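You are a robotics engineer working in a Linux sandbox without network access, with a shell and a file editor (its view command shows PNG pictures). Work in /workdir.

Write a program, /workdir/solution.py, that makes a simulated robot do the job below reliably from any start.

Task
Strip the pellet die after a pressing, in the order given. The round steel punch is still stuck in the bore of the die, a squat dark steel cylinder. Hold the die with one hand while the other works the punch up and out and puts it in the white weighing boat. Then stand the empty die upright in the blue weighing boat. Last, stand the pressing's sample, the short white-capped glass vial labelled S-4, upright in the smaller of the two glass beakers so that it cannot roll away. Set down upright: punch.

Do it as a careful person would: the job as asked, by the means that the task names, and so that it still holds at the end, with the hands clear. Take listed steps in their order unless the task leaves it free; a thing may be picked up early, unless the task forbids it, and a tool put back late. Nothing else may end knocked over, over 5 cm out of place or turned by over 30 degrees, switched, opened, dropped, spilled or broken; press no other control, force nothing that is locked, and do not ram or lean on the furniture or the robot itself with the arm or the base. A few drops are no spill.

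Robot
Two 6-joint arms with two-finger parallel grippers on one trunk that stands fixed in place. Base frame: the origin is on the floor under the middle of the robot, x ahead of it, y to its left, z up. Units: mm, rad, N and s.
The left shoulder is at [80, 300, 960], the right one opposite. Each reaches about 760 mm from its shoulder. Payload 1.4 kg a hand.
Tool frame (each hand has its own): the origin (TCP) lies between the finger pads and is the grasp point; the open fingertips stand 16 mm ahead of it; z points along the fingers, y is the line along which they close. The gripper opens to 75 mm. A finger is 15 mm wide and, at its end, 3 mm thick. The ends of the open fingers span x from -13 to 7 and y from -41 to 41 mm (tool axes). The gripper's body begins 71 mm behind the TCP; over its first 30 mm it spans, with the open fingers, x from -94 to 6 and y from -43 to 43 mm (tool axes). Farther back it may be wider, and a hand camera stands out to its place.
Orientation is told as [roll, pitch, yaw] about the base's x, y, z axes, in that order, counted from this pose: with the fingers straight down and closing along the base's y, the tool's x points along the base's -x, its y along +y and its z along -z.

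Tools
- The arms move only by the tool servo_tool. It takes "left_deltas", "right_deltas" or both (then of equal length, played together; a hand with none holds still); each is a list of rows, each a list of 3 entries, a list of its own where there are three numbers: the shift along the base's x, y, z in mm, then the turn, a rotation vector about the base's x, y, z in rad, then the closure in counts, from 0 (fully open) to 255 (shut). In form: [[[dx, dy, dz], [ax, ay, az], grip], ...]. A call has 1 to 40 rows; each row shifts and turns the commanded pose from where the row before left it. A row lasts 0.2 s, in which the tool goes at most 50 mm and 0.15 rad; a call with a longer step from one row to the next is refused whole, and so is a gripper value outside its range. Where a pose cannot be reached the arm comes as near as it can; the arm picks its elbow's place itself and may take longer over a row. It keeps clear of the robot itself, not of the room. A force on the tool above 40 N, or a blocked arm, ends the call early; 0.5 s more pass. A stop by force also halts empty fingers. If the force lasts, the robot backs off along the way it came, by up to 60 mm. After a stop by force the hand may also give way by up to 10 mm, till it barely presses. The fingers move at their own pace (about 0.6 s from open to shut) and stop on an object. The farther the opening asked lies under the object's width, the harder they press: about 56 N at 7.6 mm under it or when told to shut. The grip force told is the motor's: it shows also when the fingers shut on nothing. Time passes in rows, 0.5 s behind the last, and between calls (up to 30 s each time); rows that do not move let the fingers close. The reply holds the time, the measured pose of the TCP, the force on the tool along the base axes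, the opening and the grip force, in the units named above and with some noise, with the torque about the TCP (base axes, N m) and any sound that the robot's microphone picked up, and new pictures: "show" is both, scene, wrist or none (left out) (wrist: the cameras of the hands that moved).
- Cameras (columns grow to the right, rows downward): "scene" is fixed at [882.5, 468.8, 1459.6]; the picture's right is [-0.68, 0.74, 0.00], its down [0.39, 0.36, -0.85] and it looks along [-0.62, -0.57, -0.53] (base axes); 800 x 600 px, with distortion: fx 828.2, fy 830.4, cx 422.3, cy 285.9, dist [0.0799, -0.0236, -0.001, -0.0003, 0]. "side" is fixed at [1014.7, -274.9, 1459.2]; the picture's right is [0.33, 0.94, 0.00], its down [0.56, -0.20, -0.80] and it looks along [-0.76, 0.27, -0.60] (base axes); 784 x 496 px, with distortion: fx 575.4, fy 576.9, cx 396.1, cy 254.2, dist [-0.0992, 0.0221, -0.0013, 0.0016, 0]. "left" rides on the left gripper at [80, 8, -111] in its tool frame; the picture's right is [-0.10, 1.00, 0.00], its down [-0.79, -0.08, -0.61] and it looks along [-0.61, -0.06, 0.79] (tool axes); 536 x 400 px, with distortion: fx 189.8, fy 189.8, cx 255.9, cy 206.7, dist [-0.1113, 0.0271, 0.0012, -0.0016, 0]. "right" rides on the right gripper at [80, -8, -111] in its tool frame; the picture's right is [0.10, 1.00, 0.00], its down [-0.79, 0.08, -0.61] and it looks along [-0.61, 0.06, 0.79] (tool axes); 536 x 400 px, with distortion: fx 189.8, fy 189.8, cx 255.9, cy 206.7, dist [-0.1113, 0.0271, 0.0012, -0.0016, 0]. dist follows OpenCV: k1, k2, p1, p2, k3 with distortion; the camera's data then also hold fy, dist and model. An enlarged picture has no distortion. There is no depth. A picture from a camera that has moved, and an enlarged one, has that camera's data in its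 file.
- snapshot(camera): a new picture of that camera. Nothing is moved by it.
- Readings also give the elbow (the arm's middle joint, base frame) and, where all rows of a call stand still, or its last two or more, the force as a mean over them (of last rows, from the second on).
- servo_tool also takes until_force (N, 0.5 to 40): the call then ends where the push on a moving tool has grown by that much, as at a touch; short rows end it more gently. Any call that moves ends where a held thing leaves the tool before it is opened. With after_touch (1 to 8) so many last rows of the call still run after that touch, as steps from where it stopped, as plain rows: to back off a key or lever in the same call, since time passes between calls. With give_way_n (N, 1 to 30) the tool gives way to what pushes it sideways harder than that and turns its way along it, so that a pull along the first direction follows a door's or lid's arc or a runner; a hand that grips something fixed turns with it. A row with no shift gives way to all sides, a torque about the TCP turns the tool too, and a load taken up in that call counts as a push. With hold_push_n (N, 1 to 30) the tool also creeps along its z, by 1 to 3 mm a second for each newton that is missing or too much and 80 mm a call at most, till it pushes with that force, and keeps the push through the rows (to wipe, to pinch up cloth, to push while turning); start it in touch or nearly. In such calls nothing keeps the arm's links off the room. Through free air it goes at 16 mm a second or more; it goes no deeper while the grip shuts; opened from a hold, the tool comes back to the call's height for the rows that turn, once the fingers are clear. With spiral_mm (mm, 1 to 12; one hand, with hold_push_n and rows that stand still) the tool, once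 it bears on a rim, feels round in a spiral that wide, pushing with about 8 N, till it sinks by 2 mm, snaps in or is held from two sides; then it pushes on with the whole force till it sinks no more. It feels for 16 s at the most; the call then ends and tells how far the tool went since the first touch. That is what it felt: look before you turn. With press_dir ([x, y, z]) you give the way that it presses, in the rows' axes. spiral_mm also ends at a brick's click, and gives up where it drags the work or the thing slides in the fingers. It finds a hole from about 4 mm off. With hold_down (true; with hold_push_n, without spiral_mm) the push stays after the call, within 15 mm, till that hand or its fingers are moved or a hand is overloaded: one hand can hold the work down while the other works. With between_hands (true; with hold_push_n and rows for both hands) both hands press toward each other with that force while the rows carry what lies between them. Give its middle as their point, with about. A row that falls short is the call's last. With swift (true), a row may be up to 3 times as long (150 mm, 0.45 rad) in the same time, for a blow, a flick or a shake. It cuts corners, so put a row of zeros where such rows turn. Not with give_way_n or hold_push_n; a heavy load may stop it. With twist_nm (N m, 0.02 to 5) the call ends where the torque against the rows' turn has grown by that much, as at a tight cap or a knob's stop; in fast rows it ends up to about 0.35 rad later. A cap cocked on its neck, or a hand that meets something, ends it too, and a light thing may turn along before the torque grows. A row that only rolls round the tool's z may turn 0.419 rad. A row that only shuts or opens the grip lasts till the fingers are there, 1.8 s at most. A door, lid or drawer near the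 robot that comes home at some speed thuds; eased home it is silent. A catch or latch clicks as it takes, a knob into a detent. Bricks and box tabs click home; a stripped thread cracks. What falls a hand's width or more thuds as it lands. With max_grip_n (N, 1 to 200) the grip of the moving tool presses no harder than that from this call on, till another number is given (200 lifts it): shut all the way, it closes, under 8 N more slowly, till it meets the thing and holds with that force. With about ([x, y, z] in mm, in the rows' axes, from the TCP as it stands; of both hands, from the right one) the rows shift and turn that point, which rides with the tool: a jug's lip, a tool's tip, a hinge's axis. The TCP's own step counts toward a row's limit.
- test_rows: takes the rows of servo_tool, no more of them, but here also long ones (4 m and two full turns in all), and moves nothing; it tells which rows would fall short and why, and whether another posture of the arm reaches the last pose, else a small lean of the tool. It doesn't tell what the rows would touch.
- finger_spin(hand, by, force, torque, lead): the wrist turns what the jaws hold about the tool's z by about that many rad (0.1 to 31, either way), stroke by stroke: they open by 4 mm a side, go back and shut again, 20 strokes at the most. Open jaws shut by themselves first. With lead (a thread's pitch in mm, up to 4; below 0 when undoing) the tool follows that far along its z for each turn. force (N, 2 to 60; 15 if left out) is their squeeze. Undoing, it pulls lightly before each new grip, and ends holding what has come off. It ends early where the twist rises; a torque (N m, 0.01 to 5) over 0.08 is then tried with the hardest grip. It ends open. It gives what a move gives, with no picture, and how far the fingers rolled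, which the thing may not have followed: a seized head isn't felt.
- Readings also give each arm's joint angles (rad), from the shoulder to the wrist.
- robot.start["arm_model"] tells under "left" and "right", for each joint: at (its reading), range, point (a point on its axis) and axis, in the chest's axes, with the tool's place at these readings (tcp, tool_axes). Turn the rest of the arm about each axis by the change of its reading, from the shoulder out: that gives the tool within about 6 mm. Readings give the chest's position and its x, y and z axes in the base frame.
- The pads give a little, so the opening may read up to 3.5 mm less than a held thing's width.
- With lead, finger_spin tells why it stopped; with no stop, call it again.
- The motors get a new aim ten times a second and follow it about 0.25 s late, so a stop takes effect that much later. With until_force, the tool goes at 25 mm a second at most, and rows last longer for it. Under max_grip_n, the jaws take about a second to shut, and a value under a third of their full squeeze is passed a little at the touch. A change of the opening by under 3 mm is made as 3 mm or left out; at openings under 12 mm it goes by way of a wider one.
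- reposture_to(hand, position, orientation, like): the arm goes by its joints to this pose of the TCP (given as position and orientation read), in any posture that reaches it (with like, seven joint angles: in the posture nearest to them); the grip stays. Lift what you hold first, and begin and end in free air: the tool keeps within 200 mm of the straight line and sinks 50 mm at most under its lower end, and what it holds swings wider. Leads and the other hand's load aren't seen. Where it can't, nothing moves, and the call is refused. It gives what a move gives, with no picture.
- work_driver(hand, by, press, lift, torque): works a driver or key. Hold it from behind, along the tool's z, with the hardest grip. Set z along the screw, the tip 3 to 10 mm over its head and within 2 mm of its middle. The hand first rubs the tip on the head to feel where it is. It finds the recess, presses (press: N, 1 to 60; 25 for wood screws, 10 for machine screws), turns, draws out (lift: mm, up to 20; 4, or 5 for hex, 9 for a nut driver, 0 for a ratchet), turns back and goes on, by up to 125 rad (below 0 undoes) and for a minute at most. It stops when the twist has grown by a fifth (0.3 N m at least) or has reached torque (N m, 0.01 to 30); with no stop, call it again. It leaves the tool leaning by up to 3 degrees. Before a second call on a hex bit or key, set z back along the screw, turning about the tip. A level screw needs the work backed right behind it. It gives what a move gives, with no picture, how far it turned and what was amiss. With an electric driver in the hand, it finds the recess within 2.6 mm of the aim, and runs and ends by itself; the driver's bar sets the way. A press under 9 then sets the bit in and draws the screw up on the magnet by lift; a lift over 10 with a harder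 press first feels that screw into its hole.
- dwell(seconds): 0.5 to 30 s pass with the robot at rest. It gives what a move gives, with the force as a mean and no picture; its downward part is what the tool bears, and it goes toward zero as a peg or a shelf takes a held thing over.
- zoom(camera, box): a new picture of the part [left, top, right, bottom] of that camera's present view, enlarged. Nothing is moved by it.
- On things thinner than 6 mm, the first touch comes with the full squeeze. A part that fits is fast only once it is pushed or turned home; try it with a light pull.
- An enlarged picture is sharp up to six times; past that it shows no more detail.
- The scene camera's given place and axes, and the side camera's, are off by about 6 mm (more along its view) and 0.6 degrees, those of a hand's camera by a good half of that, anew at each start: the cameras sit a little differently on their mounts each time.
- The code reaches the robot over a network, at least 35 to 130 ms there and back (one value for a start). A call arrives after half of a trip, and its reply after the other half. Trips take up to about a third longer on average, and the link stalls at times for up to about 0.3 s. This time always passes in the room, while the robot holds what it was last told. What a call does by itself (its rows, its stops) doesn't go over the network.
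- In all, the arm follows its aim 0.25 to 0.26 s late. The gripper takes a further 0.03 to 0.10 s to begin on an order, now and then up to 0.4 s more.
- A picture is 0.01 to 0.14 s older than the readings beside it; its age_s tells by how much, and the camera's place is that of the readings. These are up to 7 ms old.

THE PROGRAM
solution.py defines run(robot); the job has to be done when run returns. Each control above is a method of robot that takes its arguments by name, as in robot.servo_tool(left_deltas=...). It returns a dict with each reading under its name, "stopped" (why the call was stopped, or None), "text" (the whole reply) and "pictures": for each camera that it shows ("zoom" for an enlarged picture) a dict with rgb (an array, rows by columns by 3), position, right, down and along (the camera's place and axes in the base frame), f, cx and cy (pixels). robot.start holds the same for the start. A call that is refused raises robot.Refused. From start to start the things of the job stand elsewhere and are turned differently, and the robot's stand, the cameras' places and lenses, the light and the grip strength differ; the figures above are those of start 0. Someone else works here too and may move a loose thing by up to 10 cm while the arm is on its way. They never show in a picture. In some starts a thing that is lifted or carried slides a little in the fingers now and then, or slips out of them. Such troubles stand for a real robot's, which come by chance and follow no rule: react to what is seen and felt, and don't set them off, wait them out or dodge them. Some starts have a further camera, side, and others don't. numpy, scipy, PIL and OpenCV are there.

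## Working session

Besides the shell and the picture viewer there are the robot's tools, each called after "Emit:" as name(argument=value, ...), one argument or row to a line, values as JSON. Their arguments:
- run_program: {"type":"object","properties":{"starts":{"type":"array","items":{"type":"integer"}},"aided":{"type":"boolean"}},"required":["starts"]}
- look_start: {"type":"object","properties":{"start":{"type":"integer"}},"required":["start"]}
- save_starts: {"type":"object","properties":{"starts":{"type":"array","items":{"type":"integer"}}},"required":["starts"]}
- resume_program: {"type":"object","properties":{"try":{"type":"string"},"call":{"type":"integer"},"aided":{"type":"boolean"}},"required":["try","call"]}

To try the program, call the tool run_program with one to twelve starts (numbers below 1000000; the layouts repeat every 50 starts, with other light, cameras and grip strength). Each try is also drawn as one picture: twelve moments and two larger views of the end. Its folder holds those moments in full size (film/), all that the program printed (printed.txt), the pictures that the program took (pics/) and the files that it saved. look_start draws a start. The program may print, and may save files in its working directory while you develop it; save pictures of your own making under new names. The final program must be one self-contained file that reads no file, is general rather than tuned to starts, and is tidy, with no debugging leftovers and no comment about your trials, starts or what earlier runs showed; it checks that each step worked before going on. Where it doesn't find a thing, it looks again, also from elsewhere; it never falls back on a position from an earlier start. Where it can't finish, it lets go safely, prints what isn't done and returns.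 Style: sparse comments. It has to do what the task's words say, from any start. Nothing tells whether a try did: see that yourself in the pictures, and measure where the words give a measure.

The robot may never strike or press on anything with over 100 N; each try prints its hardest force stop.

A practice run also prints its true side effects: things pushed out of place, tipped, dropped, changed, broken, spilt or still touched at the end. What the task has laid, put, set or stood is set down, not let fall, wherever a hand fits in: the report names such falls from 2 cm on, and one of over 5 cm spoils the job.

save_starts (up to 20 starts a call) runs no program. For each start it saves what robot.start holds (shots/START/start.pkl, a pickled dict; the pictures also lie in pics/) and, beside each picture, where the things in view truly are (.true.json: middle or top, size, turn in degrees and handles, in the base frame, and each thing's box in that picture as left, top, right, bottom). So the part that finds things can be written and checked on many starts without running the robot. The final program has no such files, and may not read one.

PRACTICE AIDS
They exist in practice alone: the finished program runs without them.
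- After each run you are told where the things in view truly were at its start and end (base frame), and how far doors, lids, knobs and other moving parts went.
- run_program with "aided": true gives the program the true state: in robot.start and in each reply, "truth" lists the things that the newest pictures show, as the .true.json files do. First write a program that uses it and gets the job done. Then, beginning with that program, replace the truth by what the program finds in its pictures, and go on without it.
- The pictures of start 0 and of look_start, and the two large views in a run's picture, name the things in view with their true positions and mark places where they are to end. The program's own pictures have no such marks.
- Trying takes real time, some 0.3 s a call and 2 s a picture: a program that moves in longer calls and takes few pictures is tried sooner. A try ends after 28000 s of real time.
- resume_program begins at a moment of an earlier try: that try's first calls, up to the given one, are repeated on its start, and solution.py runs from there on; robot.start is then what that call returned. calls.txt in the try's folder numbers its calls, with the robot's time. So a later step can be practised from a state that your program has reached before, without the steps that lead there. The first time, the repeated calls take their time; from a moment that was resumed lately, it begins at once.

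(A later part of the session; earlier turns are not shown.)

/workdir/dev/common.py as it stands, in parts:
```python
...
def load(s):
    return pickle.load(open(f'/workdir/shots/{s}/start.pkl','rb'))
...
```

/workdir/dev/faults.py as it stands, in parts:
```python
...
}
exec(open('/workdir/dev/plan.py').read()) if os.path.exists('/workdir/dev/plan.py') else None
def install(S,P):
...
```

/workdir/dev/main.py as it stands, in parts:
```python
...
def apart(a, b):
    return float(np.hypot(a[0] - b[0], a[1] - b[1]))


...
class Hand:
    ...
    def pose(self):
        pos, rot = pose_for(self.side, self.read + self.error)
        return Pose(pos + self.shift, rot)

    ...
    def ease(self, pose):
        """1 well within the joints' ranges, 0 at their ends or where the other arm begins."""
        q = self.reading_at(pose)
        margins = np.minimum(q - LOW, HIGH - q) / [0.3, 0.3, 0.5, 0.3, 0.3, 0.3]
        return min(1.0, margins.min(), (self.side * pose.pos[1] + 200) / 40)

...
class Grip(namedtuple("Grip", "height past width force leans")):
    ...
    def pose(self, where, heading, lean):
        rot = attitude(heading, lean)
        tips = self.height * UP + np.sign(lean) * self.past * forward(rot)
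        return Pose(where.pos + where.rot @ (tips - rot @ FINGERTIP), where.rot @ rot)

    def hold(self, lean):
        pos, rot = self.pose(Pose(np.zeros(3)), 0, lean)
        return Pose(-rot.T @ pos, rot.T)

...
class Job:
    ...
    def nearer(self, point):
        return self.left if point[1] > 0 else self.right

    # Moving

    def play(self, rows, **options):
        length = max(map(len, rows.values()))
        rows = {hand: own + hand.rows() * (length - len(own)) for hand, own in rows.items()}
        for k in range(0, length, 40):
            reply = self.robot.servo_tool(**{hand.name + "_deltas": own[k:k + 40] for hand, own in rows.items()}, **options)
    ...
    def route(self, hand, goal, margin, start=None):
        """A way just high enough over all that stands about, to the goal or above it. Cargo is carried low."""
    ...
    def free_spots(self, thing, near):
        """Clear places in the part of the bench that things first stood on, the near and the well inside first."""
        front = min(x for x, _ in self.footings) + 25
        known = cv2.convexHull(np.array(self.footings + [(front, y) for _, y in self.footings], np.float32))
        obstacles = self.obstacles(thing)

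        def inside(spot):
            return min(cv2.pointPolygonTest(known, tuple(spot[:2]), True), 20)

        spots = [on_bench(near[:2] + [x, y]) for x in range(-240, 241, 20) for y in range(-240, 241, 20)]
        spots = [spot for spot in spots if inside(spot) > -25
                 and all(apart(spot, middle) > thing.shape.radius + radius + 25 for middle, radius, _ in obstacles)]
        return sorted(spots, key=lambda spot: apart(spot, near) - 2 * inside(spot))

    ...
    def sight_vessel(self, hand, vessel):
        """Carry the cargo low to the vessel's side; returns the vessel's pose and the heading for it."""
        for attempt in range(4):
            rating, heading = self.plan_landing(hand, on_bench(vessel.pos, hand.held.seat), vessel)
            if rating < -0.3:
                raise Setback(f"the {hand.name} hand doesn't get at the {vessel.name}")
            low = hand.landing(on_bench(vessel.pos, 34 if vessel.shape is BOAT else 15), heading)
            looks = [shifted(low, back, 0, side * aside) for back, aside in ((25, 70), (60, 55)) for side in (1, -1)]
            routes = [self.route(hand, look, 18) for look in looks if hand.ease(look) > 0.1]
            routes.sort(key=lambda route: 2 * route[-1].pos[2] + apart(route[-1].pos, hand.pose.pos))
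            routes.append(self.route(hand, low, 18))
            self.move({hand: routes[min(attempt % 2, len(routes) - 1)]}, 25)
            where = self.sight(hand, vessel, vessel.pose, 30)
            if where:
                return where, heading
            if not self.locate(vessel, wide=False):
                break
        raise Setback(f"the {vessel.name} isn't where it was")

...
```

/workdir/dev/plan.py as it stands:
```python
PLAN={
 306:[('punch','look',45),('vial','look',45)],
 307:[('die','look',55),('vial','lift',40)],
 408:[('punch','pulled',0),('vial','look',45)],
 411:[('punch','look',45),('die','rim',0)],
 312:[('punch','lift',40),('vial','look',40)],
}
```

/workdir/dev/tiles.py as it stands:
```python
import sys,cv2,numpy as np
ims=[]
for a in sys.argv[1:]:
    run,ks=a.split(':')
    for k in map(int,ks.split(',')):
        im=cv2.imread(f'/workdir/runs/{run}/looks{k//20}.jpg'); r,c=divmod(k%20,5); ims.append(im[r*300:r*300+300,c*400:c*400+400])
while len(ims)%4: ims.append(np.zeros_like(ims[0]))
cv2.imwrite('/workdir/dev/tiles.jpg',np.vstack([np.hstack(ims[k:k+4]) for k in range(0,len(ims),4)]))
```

Emit:
run_program(
  starts=[334,306,307,408,411,312],
  aided=true,
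)

```text
start 334: the program ran to its end; ended at 244 s after 203 calls; force stops 0; side effects: none; picture: runs/026_start334/film.png
truly, at the start (base frame, mm): pellet die middle [500.0, 50.0, 880.0], turned -90.0 degrees; die punch middle [500.0, 50.0, 893.0], turned -90.0 degrees; weighing boat middle [463.0, 158.0, 870.0], turned -132.0 degrees; weighing boat middle [599.0, 67.0, 870.0], turned -82.0 degrees; vial middle [460.0, -150.0, 890.0], turned -90.0 degrees; small beaker middle [553.0, -48.0, 898.0], turned -56.0 degrees; vial cap middle [460.0, -150.0, 917.0], turned -90.0 degrees; stirring rod middle [680.0, -300.0, 863.0], turned -88.0 degrees; teaspoon middle [690.0, 280.0, 867.0], turned -86.0 degrees; tall vial middle [700.0, 500.0, 908.0], turned -90.0 degrees; vial cap middle [700.0, 500.0, 953.0], turned -90.0 degrees; top bench unit drawer middle [650.0, -550.0, 688.0], slid to 0.0 (shut 0.0, open 475.0); balance tare button middle [802.0, 250.0, 917.0], slid to -0.0 (shut 0.0, open 2.0); vortex mixer middle [767.0, -520.0, 897.0], turned -90.0 degrees; mixer cup middle [770.0, -520.0, 942.0], slid to -0.0 (shut 0.0, open 3.0); magnetic stir bar middle [691.0, -640.0, 864.0], turned -70.0 degrees
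truly, at the end (base frame, mm): pellet die middle [600.0, 67.0, 887.0], turned -75.0 degrees; die punch middle [465.0, 158.0, 889.0], turned -46.0 degrees; weighing boat middle [466.0, 157.0, 870.0], turned -131.0 degrees; weighing boat middle [600.0, 67.0, 870.0], turned -82.0 degrees; vial middle [560.0, -48.0, 893.0], turned -76.0 degrees; small beaker middle [555.0, -47.0, 898.0], turned -56.0 degrees; vial cap middle [560.0, -48.0, 920.0], turned -76.0 degrees; stirring rod middle [680.0, -300.0, 863.0], turned -88.0 degrees; vial cap middle [700.0, 500.0, 953.0], turned -90.0 degrees; teaspoon middle [690.0, 280.0, 867.0], turned -86.0 degrees; tall vial middle [700.0, 500.0, 908.0], turned -90.0 degrees
truly, parts that move: top bench unit drawer slides from 0 (shut) to 475 (open) mm: 0 at the start, 0 to 0 on the way, 0 at the end; balance tare button slides from 0 (shut) to 2 (open) mm: -0 at the start, -0 to -0 on the way, -0 at the end; mixer cup slides from 0 (shut) to 3 (open) mm: -0 at the start, -0 to -0 on the way, -0 at the end; balance right door slides from 0 (shut) to 150 (open) mm: 0 at the start, 0 to 0 on the way, 0 at the end
Setback: the die left the fingers.
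Setback: stopped in row 1 (left hand): the held thing left the tool; the commanded pose is now the measured one.
Done: the punch, the die and the vial stand in their places.

start 306: the program ran to its end; ended at 296 s after 276 calls; force stops 0; side effects: none; picture: runs/026_start306/film.png
truly, at the start (base frame, mm): pellet die middle [450.0, 0.0, 880.0], turned -90.0 degrees; die punch middle [450.0, 0.0, 893.0], turned -90.0 degrees; weighing boat middle [513.0, 180.0, 870.0], turned -166.0 degrees; weighing boat middle [598.0, -71.0, 870.0], turned 36.0 degrees; vial middle [410.0, -200.0, 890.0], turned -90.0 degrees; small beaker middle [534.0, -336.0, 898.0], turned -96.0 degrees; vial cap middle [410.0, -200.0, 917.0], turned -90.0 degrees; stirring rod middle [630.0, -350.0, 863.0], turned -88.0 degrees; teaspoon middle [640.0, 230.0, 867.0], turned -86.0 degrees; tall vial middle [650.0, 450.0, 908.0], turned -90.0 degrees; vial cap middle [650.0, 450.0, 953.0], turned -90.0 degrees; pellet press power button middle [730.0, -405.0, 955.0], slid to -0.0 (shut 0.0, open 2.0); balance tare button middle [752.0, 200.0, 917.0], slid to -0.0 (shut 0.0, open 2.0); pellet press release button middle [757.0, -405.0, 976.0], slid to -0.0 (shut 0.0, open 2.0); tall vial middle [650.0, 627.0, 911.0], turned -80.0 degrees; vortex mixer middle [717.0, -570.0, 897.0], turned -90.0 degrees
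truly, at the end (base frame, mm): pellet die middle [597.0, -71.0, 887.0], turned -105.0 degrees; die punch middle [513.0, 180.0, 889.0], turned 35.0 degrees; weighing boat middle [514.0, 180.0, 870.0], turned -165.0 degrees; weighing boat middle [597.0, -71.0, 870.0], turned 36.0 degrees; vial middle [531.0, -335.0, 893.0], turned 10.0 degrees; small beaker middle [534.0, -335.0, 898.0], turned -95.0 degrees; vial cap middle [531.0, -335.0, 920.0], turned 10.0 degrees; vial cap middle [650.0, 450.0, 953.0], turned -90.0 degrees; stirring rod middle [630.0, -350.0, 863.0], turned -88.0 degrees; tall vial middle [650.0, 450.0, 908.0], turned -90.0 degrees; teaspoon middle [640.0, 230.0, 867.0], turned -86.0 degrees; vial cap middle [650.0, 627.0, 956.0], turned -80.0 degrees
truly, parts that move: pellet press power button slides from 0 (shut) to 2 (open) mm: -0 at the start, -0 to -0 on the way, -0 at the end; balance tare button slides from 0 (shut) to 2 (open) mm: -0 at the start, -0 to -0 on the way, -0 at the end; pellet press release button slides from 0 (shut) to 2 (open) mm: -0 at the start, -0 to -0 on the way, -0 at the end; balance right door slides from 0 (shut) to 150 (open) mm: 0 at the start, 0 to 0 on the way, 0 at the end; mixer cup slides from 0 (shut) to 3 (open) mm: -0 at the start, -0 to -0 on the way, -0 at the end; pellet press guard door turns from 0 (shut) to 115 (open) degrees: 0 at the start, 0 to 0 on the way, 0 at the end
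Setback: the punch left the fingers.
Setback: the punch left the fingers.
Setback: the vial left the fingers.
Done: the punch, the die and the vial stand in their places.

start 307: the program ran to its end; ended at 389 s after 272 calls; force stops 0; side effects: vial in3/cap tipped; vial in3/cap on the floor; vial in3 broken; vial in3/cap was pushed out of place; picture: runs/026_start307/film.png
truly, at the start (base frame, mm): pellet die middle [500.0, 50.0, 880.0], turned -90.0 degrees; die punch middle [500.0, 50.0, 893.0], turned -90.0 degrees; weighing boat middle [548.0, 224.0, 870.0], turned -41.0 degrees; weighing boat middle [637.0, 90.0, 870.0], turned -33.0 degrees; vial middle [460.0, -150.0, 890.0], turned -90.0 degrees; small beaker middle [562.0, -231.0, 898.0], turned 27.0 degrees; vial cap middle [460.0, -150.0, 917.0], turned -90.0 degrees; stirring rod middle [680.0, -300.0, 863.0], turned -88.0 degrees; teaspoon middle [690.0, 280.0, 867.0], turned -86.0 degrees; tall vial middle [700.0, 500.0, 908.0], turned -90.0 degrees; vial cap middle [700.0, 500.0, 953.0], turned -90.0 degrees; pellet press power button middle [780.0, -355.0, 955.0], slid to -0.0 (shut 0.0, open 2.0); top bench unit drawer middle [650.0, -550.0, 688.0], slid to 0.0 (shut 0.0, open 475.0); balance tare button middle [802.0, 250.0, 917.0], slid to -0.0 (shut 0.0, open 2.0); pellet press release button middle [807.0, -355.0, 976.0], slid to -0.0 (shut 0.0, open 2.0); vortex mixer middle [767.0, -520.0, 897.0], turned -90.0 degrees
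truly, at the end (base frame, mm): pellet die middle [635.0, 91.0, 887.0], turned -79.0 degrees; die punch middle [546.0, 224.0, 889.0], turned -110.0 degrees; weighing boat middle [549.0, 224.0, 870.0], turned -41.0 degrees; weighing boat middle [635.0, 91.0, 870.0], turned -34.0 degrees; vial middle [7503.0, 401.0, -59970.0], turned -52.0 degrees; small beaker middle [562.0, -231.0, 898.0], turned 27.0 degrees; stirring rod middle [680.0, -300.0, 863.0], turned -88.0 degrees; vial cap middle [700.0, 500.0, 953.0], turned -90.0 degrees; teaspoon middle [690.0, 280.0, 867.0], turned -86.0 degrees; tall vial middle [700.0, 500.0, 908.0], turned -90.0 degrees
truly, parts that move: pellet press power button slides from 0 (shut) to 2 (open) mm: -0 at the start, -0 to -0 on the way, -0 at the end; top bench unit drawer slides from 0 (shut) to 475 (open) mm: 0 at the start, 0 to 0 on the way, 0 at the end; balance tare button slides from 0 (shut) to 2 (open) mm: -0 at the start, -0 to -0 on the way, -0 at the end; pellet press release button slides from 0 (shut) to 2 (open) mm: -0 at the start, -0 to -0 on the way, -0 at the end; pellet press guard door turns from 0 (shut) to 115 (open) degrees: 0 at the start, 0 to 0 on the way, 0 at the end; balance right door slides from 0 (shut) to 150 (open) mm: 0 at the start, 0 to 0 on the way, 0 at the end; pellet press start button slides from 0 (shut) to 2 (open) mm: -0 at the start, -0 to -0 on the way, -0 at the end; pellet press ram slides from 0 (shut) to 10 (open) mm: -0 at the start, -0 to -0 on the way, -0 at the end
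Setback: the punch left the fingers.
Setback: the punch left the fingers.
Setback: the vial left the fingers.
Stopped because the vial isn't to be seen. Not done: vial into the small beaker.

start 408: the program ran to its end; ended at 386 s after 322 calls; force stops 0; side effects: none; picture: runs/026_start408/film.png
truly, at the start (base frame, mm): pellet die middle [500.0, 0.0, 880.0], turned -90.0 degrees; die punch middle [500.0, 0.0, 893.0], turned -90.0 degrees; weighing boat middle [452.0, 165.0, 870.0], turned -139.0 degrees; weighing boat middle [624.0, 80.0, 870.0], turned 54.0 degrees; vial middle [460.0, -200.0, 890.0], turned -90.0 degrees; small beaker middle [551.0, -177.0, 898.0], turned -121.0 degrees; vial cap middle [460.0, -200.0, 917.0], turned -90.0 degrees; stirring rod middle [680.0, -350.0, 863.0], turned -88.0 degrees; teaspoon middle [690.0, 230.0, 867.0], turned -86.0 degrees; tall vial middle [700.0, 450.0, 908.0], turned -90.0 degrees; vial cap middle [700.0, 450.0, 953.0], turned -90.0 degrees; pellet press power button middle [780.0, -405.0, 955.0], slid to -0.0 (shut 0.0, open 2.0); balance tare button middle [802.0, 200.0, 917.0], slid to -0.0 (shut 0.0, open 2.0); pellet press release button middle [807.0, -405.0, 976.0], slid to -0.0 (shut 0.0, open 2.0); top bench unit drawer middle [650.0, -600.0, 688.0], slid to 0.0 (shut 0.0, open 475.0); tall vial middle [700.0, 627.0, 911.0], turned -80.0 degrees
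truly, at the end (base frame, mm): pellet die middle [626.0, 82.0, 887.0], turned -70.0 degrees; die punch middle [452.0, 166.0, 889.0], turned -77.0 degrees; weighing boat middle [453.0, 165.0, 870.0], turned -139.0 degrees; weighing boat middle [626.0, 81.0, 870.0], turned 55.0 degrees; vial middle [553.0, -178.0, 893.0], turned 47.0 degrees; small beaker middle [550.0, -177.0, 898.0], turned -121.0 degrees; vial cap middle [553.0, -178.0, 920.0], turned 47.0 degrees; stirring rod middle [680.0, -350.0, 863.0], turned -88.0 degrees; vial cap middle [700.0, 450.0, 953.0], turned -90.0 degrees; tall vial middle [700.0, 450.0, 908.0], turned -90.0 degrees; teaspoon middle [690.0, 230.0, 867.0], turned -86.0 degrees
truly, parts that move: pellet press power button slides from 0 (shut) to 2 (open) mm: -0 at the start, -0 to -0 on the way, -0 at the end; balance tare button slides from 0 (shut) to 2 (open) mm: -0 at the start, -0 to -0 on the way, -0 at the end; pellet press release button slides from 0 (shut) to 2 (open) mm: -0 at the start, -0 to -0 on the way, -0 at the end; top bench unit drawer slides from 0 (shut) to 475 (open) mm: 0 at the start, 0 to 0 on the way, 0 at the end; balance right door slides from 0 (shut) to 150 (open) mm: 0 at the start, 0 to 0 on the way, 0 at the end; pellet press start button slides from 0 (shut) to 2 (open) mm: -0 at the start, -0 to -0 on the way, -0 at the end; pellet press guard door turns from 0 (shut) to 115 (open) degrees: 0 at the start, 0 to 0 on the way, 0 at the end
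Setback: the punch left the fingers.
Setback: the vial left the fingers.
Done: the punch, the die and the vial stand in their places.

start 411: the program ran to its end; ended at 240 s after 139 calls; force stops 0; side effects: punch tipped; punch was dropped, not set down; picture: runs/026_start411/film.png
truly, at the start (base frame, mm): pellet die middle [450.0, 0.0, 880.0], turned -90.0 degrees; die punch middle [450.0, 0.0, 893.0], turned -90.0 degrees; weighing boat middle [381.0, 288.0, 870.0], turned -27.0 degrees; weighing boat middle [530.0, -140.0, 870.0], turned -40.0 degrees; vial middle [410.0, -200.0, 890.0], turned -90.0 degrees; small beaker middle [572.0, -281.0, 898.0], turned -11.0 degrees; vial cap middle [410.0, -200.0, 917.0], turned -90.0 degrees; stirring rod middle [630.0, -350.0, 863.0], turned -88.0 degrees; teaspoon middle [640.0, 230.0, 867.0], turned -86.0 degrees; pellet press power button middle [730.0, -405.0, 955.0], slid to -0.0 (shut 0.0, open 2.0); tall vial middle [650.0, 450.0, 908.0], turned -90.0 degrees; vial cap middle [650.0, 450.0, 953.0], turned -90.0 degrees; pellet press release button middle [757.0, -405.0, 976.0], slid to -0.0 (shut 0.0, open 2.0); top bench unit drawer middle [600.0, -600.0, 688.0], slid to 0.0 (shut 0.0, open 475.0); pellet press start button middle [785.0, -405.0, 998.0], slid to -0.0 (shut 0.0, open 2.0); vortex mixer middle [717.0, -570.0, 897.0], turned -90.0 degrees
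truly, at the end (base frame, mm): pellet die middle [451.0, 0.0, 880.0], turned -90.0 degrees; weighing boat middle [381.0, 288.0, 870.0], turned -27.0 degrees; weighing boat middle [530.0, -140.0, 870.0], turned -40.0 degrees; vial middle [410.0, -200.0, 890.0], turned -90.0 degrees; small beaker middle [572.0, -281.0, 898.0], turned -11.0 degrees; vial cap middle [410.0, -200.0, 917.0], turned -90.0 degrees; vial cap middle [650.0, 450.0, 953.0], turned -90.0 degrees; stirring rod middle [630.0, -350.0, 863.0], turned -88.0 degrees; tall vial middle [650.0, 450.0, 908.0], turned -90.0 degrees; teaspoon middle [640.0, 230.0, 867.0], turned -86.0 degrees; pellet press power button middle [730.0, -405.0, 955.0], slid to -0.0 (shut 0.0, open 2.0); pellet press release button middle [757.0, -405.0, 976.0], slid to -0.0 (shut 0.0, open 2.0)
truly, parts that move: pellet press power button slides from 0 (shut) to 2 (open) mm: -0 at the start, -0 to -0 on the way, -0 at the end; pellet press release button slides from 0 (shut) to 2 (open) mm: -0 at the start, -0 to -0 on the way, -0 at the end; top bench unit drawer slides from 0 (shut) to 475 (open) mm: 0 at the start, 0 to 0 on the way, 0 at the end; pellet press start button slides from 0 (shut) to 2 (open) mm: -0 at the start, -0 to -0 on the way, -0 at the end; balance tare button slides from 0 (shut) to 2 (open) mm: -0 at the start, -0 to -0 on the way, -0 at the end; balance right door slides from 0 (shut) to 150 (open) mm: 0 at the start, 0 to 0 on the way, 0 at the end; pellet press guard door turns from 0 (shut) to 115 (open) degrees: 0 at the start, 0 to 0 on the way, 0 at the end; pellet press ram slides from 0 (shut) to 10 (open) mm: -0 at the start, -0 to -0 on the way, -0 at the end
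Setback: the punch left the fingers.
Stopped because the punch isn't to be seen. Not done: punch into the white boat, die into the blue boat, vial into the small beaker.

start 312: the program ran to its end; ended at 400 s after 283 calls; force stops 0; side effects: none; picture: runs/026_start312/film.png
truly, at the start (base frame, mm): pellet die middle [500.0, -50.0, 880.0], turned -90.0 degrees; die punch middle [500.0, -50.0, 893.0], turned -90.0 degrees; weighing boat middle [430.0, 204.0, 870.0], turned -176.0 degrees; weighing boat middle [636.0, -45.0, 870.0], turned -161.0 degrees; vial middle [460.0, -250.0, 890.0], turned -90.0 degrees; small beaker middle [585.0, -220.0, 898.0], turned -173.0 degrees; vial cap middle [460.0, -250.0, 917.0], turned -90.0 degrees; tall vial middle [700.0, 400.0, 908.0], turned -90.0 degrees; vial cap middle [700.0, 400.0, 953.0], turned -90.0 degrees; teaspoon middle [690.0, 180.0, 867.0], turned -86.0 degrees; stirring rod middle [680.0, -400.0, 863.0], turned -88.0 degrees; tall vial middle [700.0, 577.0, 911.0], turned -80.0 degrees; vial cap middle [700.0, 577.0, 956.0], turned -80.0 degrees; vial middle [700.0, 608.0, 893.0], turned -88.0 degrees; balance tare button middle [802.0, 150.0, 917.0], slid to -0.0 (shut 0.0, open 2.0); vial cap middle [700.0, 608.0, 920.0], turned -88.0 degrees
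truly, at the end (base frame, mm): pellet die middle [637.0, -44.0, 887.0], turned -94.0 degrees; die punch middle [429.0, 206.0, 889.0], turned -32.0 degrees; weighing boat middle [433.0, 203.0, 870.0], turned -176.0 degrees; weighing boat middle [637.0, -43.0, 870.0], turned -161.0 degrees; vial middle [585.0, -216.0, 893.0], turned 54.0 degrees; small beaker middle [584.0, -218.0, 898.0], turned -175.0 degrees; vial cap middle [585.0, -216.0, 920.0], turned 54.0 degrees; vial cap middle [700.0, 400.0, 953.0], turned -90.0 degrees; tall vial middle [700.0, 400.0, 908.0], turned -90.0 degrees; stirring rod middle [680.0, -400.0, 863.0], turned -88.0 degrees; teaspoon middle [690.0, 180.0, 867.0], turned -86.0 degrees; vial cap middle [700.0, 577.0, 956.0], turned -80.0 degrees
truly, parts that move: balance tare button slides from 0 (shut) to 2 (open) mm: -0 at the start, -0 to -0 on the way, -0 at the end; balance right door slides from 0 (shut) to 150 (open) mm: 0 at the start, 0 to 0 on the way, 0 at the end; pellet press power button slides from 0 (shut) to 2 (open) mm: -0 at the start, -0 to -0 on the way, -0 at the end; pellet press release button slides from 0 (shut) to 2 (open) mm: -0 at the start, -0 to -0 on the way, -0 at the end; pellet press guard door turns from 0 (shut) to 115 (open) degrees: 0 at the start, 0 to 0 on the way, 0 at the end; mixer cup slides from 0 (shut) to 3 (open) mm: -0 at the start, -0 to -0 on the way, -0 at the end; pellet press ram slides from 0 (shut) to 10 (open) mm: -0 at the start, -0 to -0 on the way, -0 at the end; pellet press start button slides from 0 (shut) to 2 (open) mm: -0 at the start, -0 to -0 on the way, -0 at the end
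Setback: the vial left the fingers.
Setback: the vial isn't where it was.
Done: the punch, the die and the vial stand in their places.
```

```bash
cd /workdir; ./lg2 026_start411 "> put left" | cut -c1-200 | head -40; echo; ./lg2 026_start307 "pick vial|approach right vial" | cut -c1-200 | head -14; echo; grep -B12 -A14 "STOPPED stopped in row 1" runs/026_start334/log.txt | cut -c1-200
```

```text
 61.0 #61 > put left white boat
 64.0 #63 FAULT ('punch', 'look', 45) cargo [316.4 252.3 905.6]
 73.1 #65 ! put the punch left the fingers
 82.9 #78 study[25] scene punch [312.5 260.9 866.5] axis [0.25, 0.22, 0.94] 0.30 | true [176. 28. 62.] tilt 87
 82.9 #79 study[26] side punch [329.2 293.3 870.1] axis [0.62, 0.2, 0.76] 0.18 | true [176. 28. 62.] tilt 87
 82.9 #81 study[27] scene punch [371.7 313.4 875.1] axis [0.89, -0.46, 0.01] 0.39 | true [176. 28. 62.] tilt 87
 82.9 #82 study[28] scene punch [236.7 344.7 871.8] axis [0.65, 0.54, 0.53] 0.37 | true [176. 28. 62.] tilt 87
 82.9 #91 > from_above left 120
115.5 #94 study[38] left punch [284.8 251.3 911.3] axis [0.05, -0.06, -1.0] 0.44 | true [176. 28. 62.] tilt 87
119.6 #97 study[39] scene punch [371.7 313.5 875.4] axis [0.89, -0.46, 0.01] 0.38 | true [176. 28. 62.] tilt 87
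119.6 #98 study[40] scene punch [438.5 14.2 911. ] axis [0.14, 0.63, 0.77] 0.34 | true [176. 28. 62.] tilt 87
119.6 #99 study[41] scene punch [312.7 260.5 910.9] axis [-0.0, -0.0, -1.0] 0.30 | true [176. 28. 62.] tilt 87
119.6 #107 > from_above left 170
150.2 #110 study[49] left punch [623.8 -75.4 872.7] axis [-0.68, 0.5, 0.54] 0.31 | true [176. 28. 62.] tilt 87
150.2 #111 study[50] left punch [395.9 261.2 876.7] axis [-0.87, 0.48, 0.0] 0.32 | true [176. 28. 62.] tilt 87
150.2 #112 study[51] left punch [303.3 161.2 886.2] axis [-0.01, -0.96, -0.28] 0.31 | true [176. 28. 62.] tilt 87
150.2 #113 study[52] left punch [575.5 36.8 890.5] axis [0.87, -0.44, -0.25] 0.28 | true [176. 28. 62.] tilt 87
171.3 #115 > from_above right 170
173.8 #118 study[54] right punch [375.8 338.8 871.2] axis [-0.19, -0.91, 0.36] 0.25 
173.8 #119 study[55] right punch [261.5 436.6 892.5] axis [0.41, 0.86, -0.3] 0.30 
173.8 #120 study[56] right punch [615.2 481.2 878.3] axis [0.46, 0.89, 0.01] 0.37 
173.8 #121 study[57] right punch [261.3 446.1 890.4] axis [0.39, 0.87, -0.3] 0.29 
190.1 #123 > from_above left 170
193.0 #126 study[59] left punch [604.5 -94.7 874.9] axis [0.3, 0.95, 0.05] 0.29 
193.0 #127 study[60] left punch [458.6 21.3 868.2] axis [-0.25, 0.59, 0.77] 0.26 
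193.0 #128 study[61] left punch [439.2 -31.9 869.9] axis [-0.18, 0.8, 0.57] 0.25 
193.0 #129 study[62] left punch [457.4 -24.1 872.2] axis [-0.5, 0.65, 0.57] 0.35 
217.8 #131 > from_above right 170
220.8 #134 study[64] right punch [423.7 -0.5 907.2] axis [0.12, -0.62, 0.78] 0.29 
220.8 #135 study[65] right punch [423.9 0. 909.8] axis [-0.01, -0.0, -1.0] 0.28 
220.8 #136 study[66] right punch [617.5 495. 860.3] axis [0.03, 0.0, 1.0] 0.35 
220.8 #137 study[67] right punch [616.4 491.5 861.7] axis [0.02, -0.01, 1.0] 0.38 
240.0 #139 locate punch = False 
240.0 #139 > give_up
240.0 #139 end; real 455 {'servo_tool': 120, 'zoom': 149, 'snapshot': 19}

212.0 #198 > approach right vial 20 30 [0, 1, 2]
229.0 #212 FAULT ('vial', 'lift', 40) cargo [ 459.5 -159.4 877.4]
241.4 #221 study[85] scene vial [ 451.7 -130.2 872.9] axis [-0.85, -0.01, 0.52] 0.25 | true [ 7503. 401. -59970.] tilt 5
241.4 #223 study[86] scene vial [ 377.4 -209.6 873. ] axis [0.26, 0.81, 0.53] 0.33 | true [ 7503. 401. -59970.] tilt 5
241.4 #224 study[87] scene vial [ 318.2 -232.7 873.1] axis [0.41, 0.87, 0.28] 0.34 | true [ 7503. 401. -59970.] tilt 5
241.4 #225 study[88] scene vial [ 346. -298.6 869.9] axis [0.22, 0.8, 0.56] 0.31 | true [ 7503. 401. -59970.] tilt 5
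241.4 #227 > from_above right 120
260.7 #230 study[92] right vial [527.9 -97.6 873.7] axis [-0.75, -0.59, 0.31] 0.23 | true [ 7503. 401. -59970.] tilt 5
265.7 #233 study[93] scene vial [ 386.1 -181.2 886.9] axis [-0.38, -0.89, -0.26] 0.33 | true [ 7503. 401. -59970.] tilt 5
265.7 #234 study[94] scene vial [663.6 79.5 871.5] axis [-0.61, 0.73, 0.32] 0.39 | true [ 7503. 401. -59970.] tilt 5
265.7 #235 study[95] scene vial [ 770.7 -471.8 875.9] axis [-1.0, -0.04, 0.0] 0.38 | true [ 7503. 401. -59970.] tilt 5
265.7 #237 > from_above left 170
286.1 #240 study[98] left vial [670.6 -21.8 871.2] axis [-0.82, 0.1, 0.56] 0.33 | true [ 7503. 401. -59970.] tilt 5
286.1 #241 study[99] left vial [639.2 109.5 872.3] axis [-0.51, -0.86, -0.04] 0.33 | true [ 7503. 401. -59970.] tilt 5

 28.8 #26       dq [-0.5  1.8 -2.8 -5.2 -2.  -1.2] lag [  4.8  -3.   12.1 -11.6  -3.1  -3.5] [1.7, -1.9, 0.9]
 28.8 #26       dq [ 1.1  1.8 15.8 -5.7  0.3 -2.6] lag [ 3.6 -9.3 -3.7  8.1 -0.2 -0.1] [7.1, -4.5, 0.8]
 28.8 #26       dq [ 1.1  0.4 -6.8  3.3  0.2 -1.6] lag [  2.5  -9.6 -10.9   4.8  -0.4   3.5] [-3.1, 1.2, -2.3]
 28.8 #27   look[10] left LOADED0 0.60 [498.9  37.3 860.9] d [0.  0.3 0.9] tilt 0.2 | true [500.  50. 880.] tilt 0
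 28.8 #27   arrived [ 1.1 -0.1  1. ] shift [  3.8 -15.4  -0. ] err [-0.6  0.3  0.1  1.3  1.6  1.5]
 31.0 #28    at left [499.8  36.7 906.1] tilt 30.1 load 0.0
 31.0 #28 grip left 0 200 = None width 51.5 force 52.5
 32.0 #29 ! pick the die left the fingers
 32.0 #29 ! strip the die left the fingers
 32.0 #29 ! advance the die left the fingers
 32.0 #29 > park right
 32.0 #29 > park left
 33.1 #30 STOPPED stopped in row 1 (left hand): the held thing left the tool; the commanded pose is now the measured one
 33.1 #30   MOVE off left [ 178.9 -305.4  -96.4] calls 1 q [-29.1  30.7  74.4  34.4  -1.9  -1.2]
 33.1 #30 ! park stopped in row 1 (left hand): the held thing left the tool; the commanded pose is now the measured one
 33.1 #30 > park right
 33.1 #30 > park left
 36.9 #32   look[11] scene BOAT 0.88 [597.6  53.3 860. ] d [-2.6 -3.2 -0. ] tilt 0.2 | true [599.  67. 870.] tilt 0
 36.9 #32 locate blue boat = True 
 36.9 #33   look[12] scene BOAT 0.86 [460.9 143.1 861.3] d [-1.2 -2.6  1.3] tilt 0.2 | true [463. 158. 870.] tilt 0
 36.9 #33 locate white boat = True 
 36.9 #34   look[13] scene BEAKER 0.78 [547.1 -68.8 871.9] d [-6.7 -7.8 12.9] tilt 0.7 | true [553. -48. 898.] tilt 0
 36.9 #34 locate small beaker = True 
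 36.9 #35   look[14] scene LOADED0 0.18 [506.1  31.5 858.6] d [-13.5   6.4  -1.4] tilt 2.8 | true [501.  50. 880.] tilt 0
 36.9 #36   study[15] scene die [499.3  35.2 860.8] axis [0.0, 0.01, 1.0] 0.73 | true [501.  50. 880.] tilt 0
 36.9 #36 locate die = True 
 36.9 #37   look[16] scene VIAL 0.77 [ 454.8 -168.   873.1] d [-4.8 -5.5 14.1] tilt 0.5 | true [ 460. -150.  890.] tilt 0
```

View /workdir/runs/026_start411/film.png

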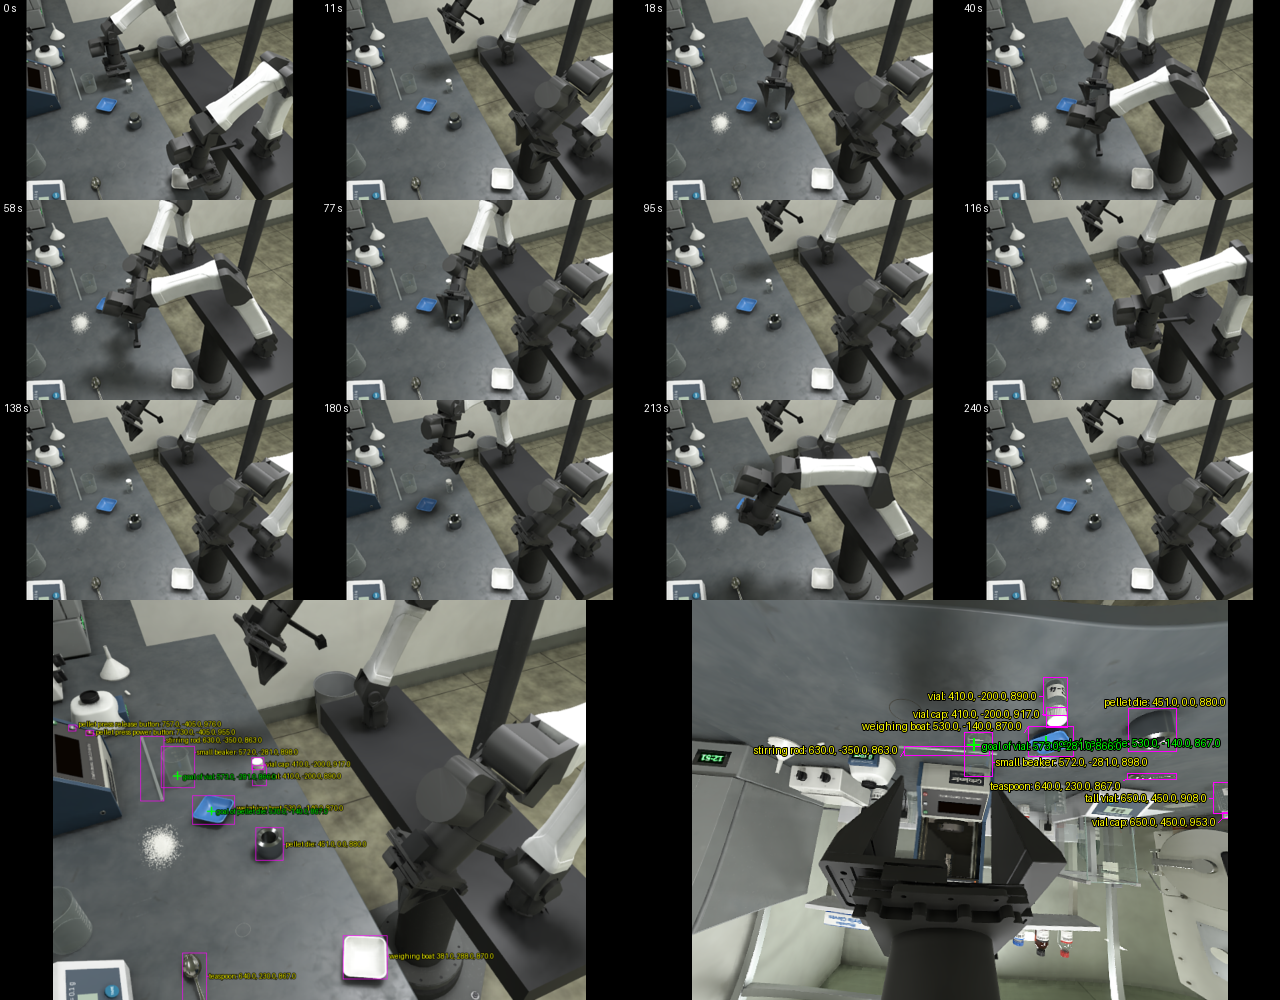

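```bash
cd /workdir; grep -E "scene (VIAL|BEAKER|BOAT)" runs/025_start334/log.txt | awk '$6>0.33' | cut -c1-130 | head -32; python dev/tiles.py 025_start334:$(grep -E "look.* scene VIAL" runs/025_start334/log.txt | grep -E "\[ ?4[56][0-9]\.[0-9]? +-1[56]" | sed -E 's/.*look\[([0-9]+)\].*/\1/' | head -4 | paste -sd,)
```

```text
  4.7 #7   look[2] scene BOAT 0.87 [597.6  53.3 865. ] d [-3.4 -3.7  5. ] tilt 0.2 | true [599.  67. 870.] tilt 0
  4.7 #9   look[3] scene BOAT 0.85 [460.9 143.2 863.4] d [-2.1 -1.8  3.4] tilt 0.2 | true [463. 158. 870.] tilt 0
  4.7 #11   look[4] scene BEAKER 0.69 [549.5 -65.6 868. ] d [-5.5 -4.6  9. ] tilt 0.2 | true [553. -48. 898.] tilt 0
  4.7 #15   look[6] scene VIAL 0.77 [ 454.7 -168.1  874.1] d [-2.3 -5.1 15.1] tilt 0.5 | true [ 460. -150.  890.] tilt 0
 35.3 #30   look[12] scene BOAT 0.88 [597.5  53.3 860. ] d [-2.6 -3.2  0. ] tilt 0.2 | true [599.  67. 870.] tilt 0
 35.3 #31   look[13] scene BOAT 0.86 [460.9 143.2 861.3] d [-1.2 -2.6  1.3] tilt 0.2 | true [463. 158. 870.] tilt 0
 35.3 #34   look[15] scene BEAKER 0.74 [ 597.2 -142.5  872.1] d [-5.6 -2.4 13.1] tilt 0.8 | true [ 604. -123.  898.] tilt 0
 35.3 #39   look[19] scene VIAL 0.77 [ 454.9 -167.8  872.7] d [-4.6 -5.3 13.7] tilt 0.5 | true [ 460. -150.  890.] tilt 0
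 68.5 #58   look[25] scene BOAT 0.88 [597.2  52.8 859.9] d [-0.3 -0.5 -0.1] tilt 0.3 | true [599.  67. 870.] tilt 0
 68.5 #59   look[26] scene BOAT 0.86 [460.8 143.1 860.6] d [-0.5 -1.1  0.6] tilt 0.2 | true [463. 158. 870.] tilt 0
 68.5 #60   look[27] scene BEAKER 0.74 [ 597.1 -142.6  871.8] d [-7.3 -5.8 12.8] tilt 0.8 | true [ 604. -123.  898.] tilt 0
 68.5 #62   look[29] scene VIAL 0.77 [ 454.8 -168.   872.7] d [-4.5 -5.2 13.7] tilt 0.5 | true [ 460. -150.  890.] tilt 0
103.6 #91   look[36] scene BOAT 0.88 [597.2  52.7 859.7] d [-0.  -0.1 -0.3] tilt 0.3 | true [599.  67. 870.] tilt 0
103.6 #92   look[37] scene BOAT 0.86 [460.8 143.1 860.4] d [-0.2 -0.5  0.4] tilt 0.2 | true [463. 158. 870.] tilt 0
103.6 #93   look[38] scene BEAKER 0.74 [ 597.  -142.6  871.8] d [-7.1 -5.6 12.8] tilt 0.8 | true [ 604. -123.  898.] tilt 0
103.6 #95   look[40] scene VIAL 0.36 [ 459.6 -162.3  861.8] d [0.4 0.5 2.8] tilt 1.8 | true [ 460. -150.  890.] tilt 0
289.4 #181   look[80] scene BOAT 0.87 [597.2  52.7 859.6] d [ 0.2  0.1 -0.4] tilt 0.3 | true [599.  67. 870.] tilt 0
289.4 #182   look[81] scene BOAT 0.78 [463.3 142.7 859.9] d [ 2.3 -0.7 -0.1] tilt 0.2 | true [465. 157. 870.] tilt 0
289.4 #183   look[82] scene BEAKER 0.67 [ 599.7 -140.2  867.8] d [-4.3 -3.2  8.8] tilt 0.3 | true [ 604. -123.  898.] tilt 0
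289.4 #185   look[84] scene VIAL 0.42 [ 458.  -163.2  864.7] d [1.5 0.5 5.7] tilt 1.4 | true [ 460. -150.  890.] tilt 0
441.3 #252   look[121] scene BOAT 0.67 [596.6  52.3 859.8] d [-0.3 -0.3 -0.2] tilt 0.2 | true [599.  67. 870.] tilt 0
441.3 #253   look[122] scene BOAT 0.78 [463.3 142.6 860.2] d [-0.  -0.1  0.2] tilt 0.2 | true [465. 157. 870.] tilt 0
441.3 #254   look[123] scene BEAKER 0.74 [ 597.  -142.6  872. ] d [-7.4 -6.1 13. ] tilt 0.8 | true [ 604. -123.  898.] tilt 0
441.3 #256   look[125] scene VIAL 0.45 [ 457.  -164.3  863.9] d [-0.5  0.   4.9] tilt 0.2 | true [ 460. -150.  890.] tilt 0
478.3 #287   look[137] scene BOAT 0.66 [596.8  52.6 859.3] d [ 0.2  0.3 -0.7] tilt 0.2 | true [599.  67. 870.] tilt 0
478.3 #288   look[138] scene BOAT 0.77 [463.3 142.6 860.1] d [-0.1 -0.2  0.1] tilt 0.2 | true [465. 157. 870.] tilt 0
478.3 #289   look[139] scene BEAKER 0.71 [ 598.7 -141.8  872.4] d [-5.4 -4.9 13.4] tilt 0.6 | true [ 606. -122.  898.] tilt 0
478.3 #291   look[141] scene VIAL 0.69 [ 598.4 -138.2  876.8] d [-7.9 -1.9  9.1] tilt 0.6 | true [ 606. -119.  893.] tilt 0
```

View /workdir/dev/tiles.jpg

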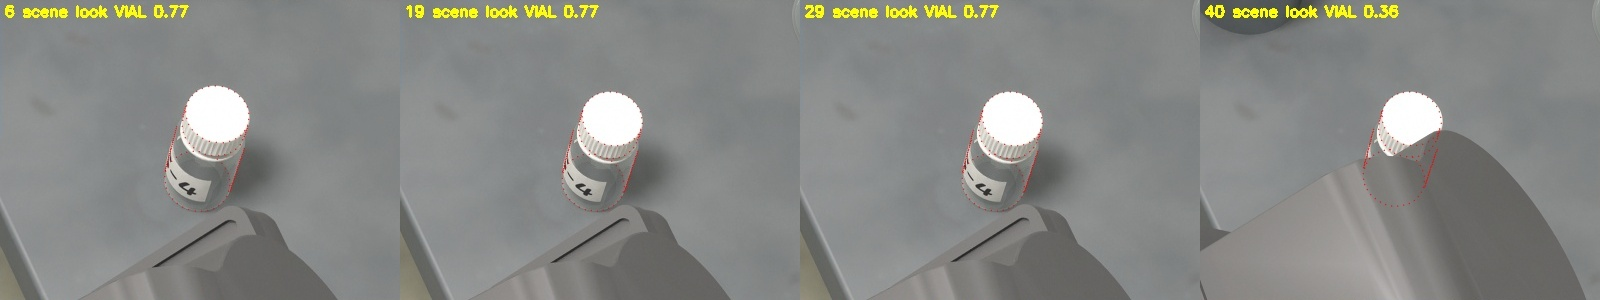

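```bash
cd /workdir; python - <<'E'
s=open('dev/main.py').read()
def rep(a,b):
    global s
    assert s.count(a)==1,(a,s.count(a)); s=s.replace(a,b)
rep('''        return self.left if point[1] > 0 else self.right

''','''        return self.left if point[1] > 0 else self.right

    @property
    def front(self):
        """The bench is known to come this near to the robot."""
        return min(x for x, _ in self.footings)

''')
rep('''        front = min(x for x, _ in self.footings) + 25
        known = cv2.convexHull(np.array(self.footings + [(front, y) for _, y in self.footings], np.float32))
''','''        known = cv2.convexHull(np.array(self.footings + [(self.front + 25, y) for _, y in self.footings], np.float32))
''')
rep('''        """Carry the cargo low to the vessel's side; returns the vessel's pose and the heading for it."""
''','''        """Carry the cargo low to the vessel's side, away from the bench's edge; returns the vessel's pose and a heading."""
        def cost(route):
            pos, rot = route[-1]
            return 2 * pos[2] + apart(pos, hand.pose.pos) + 8 * max(self.front - (pos + rot @ hand.hold.pos)[0], 0)

''')
rep('''            routes = [self.route(hand, look, 18) for look in looks if hand.ease(look) > 0.1]
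            routes.sort(key=lambda route: 2 * route[-1].pos[2] + apart(route[-1].pos, hand.pose.pos))
''','''            routes = sorted((self.route(hand, look, 18) for look in looks if hand.ease(look) > 0.1), key=cost)
''')
open('dev/main.py','w').write(s)
open('dev/plan.py','w').write('''PLAN={
 411:[('punch','look',45),('die','rim',0)],
}
''')
E
python - <<'E'
import json,glob
rows=[]
for k in range(40):
    f=glob.glob(f'/workdir/shots/{k}/pics/*.true.json'); T={}
    for g in f:
        t=json.load(open(g)); t=t if isinstance(t,list) else t.get('things',t)
        for o in t:
            if o['name'] in('weighing boat','small beaker','pellet die'): T[(o['name'],tuple(round(v/5) for v in o['centre']))]=o['centre']
    die=[v for (n,_),v in T.items() if n=='pellet die'][0]
    rows.append((min(v[0] for (n,_),v in T.items() if n!='pellet die')-die[0],k))
print(sorted(rows)[:12])
E
```

```text
[(-84.0, 32), (-82.0, 13), (-70.0, 12), (-69.0, 11), (-68.0, 14), (-68.0, 15), (-58.0, 25), (-56.0, 9), (-48.0, 8), (-39.0, 23), (-37.0, 34), (-24.0, 37)]
```

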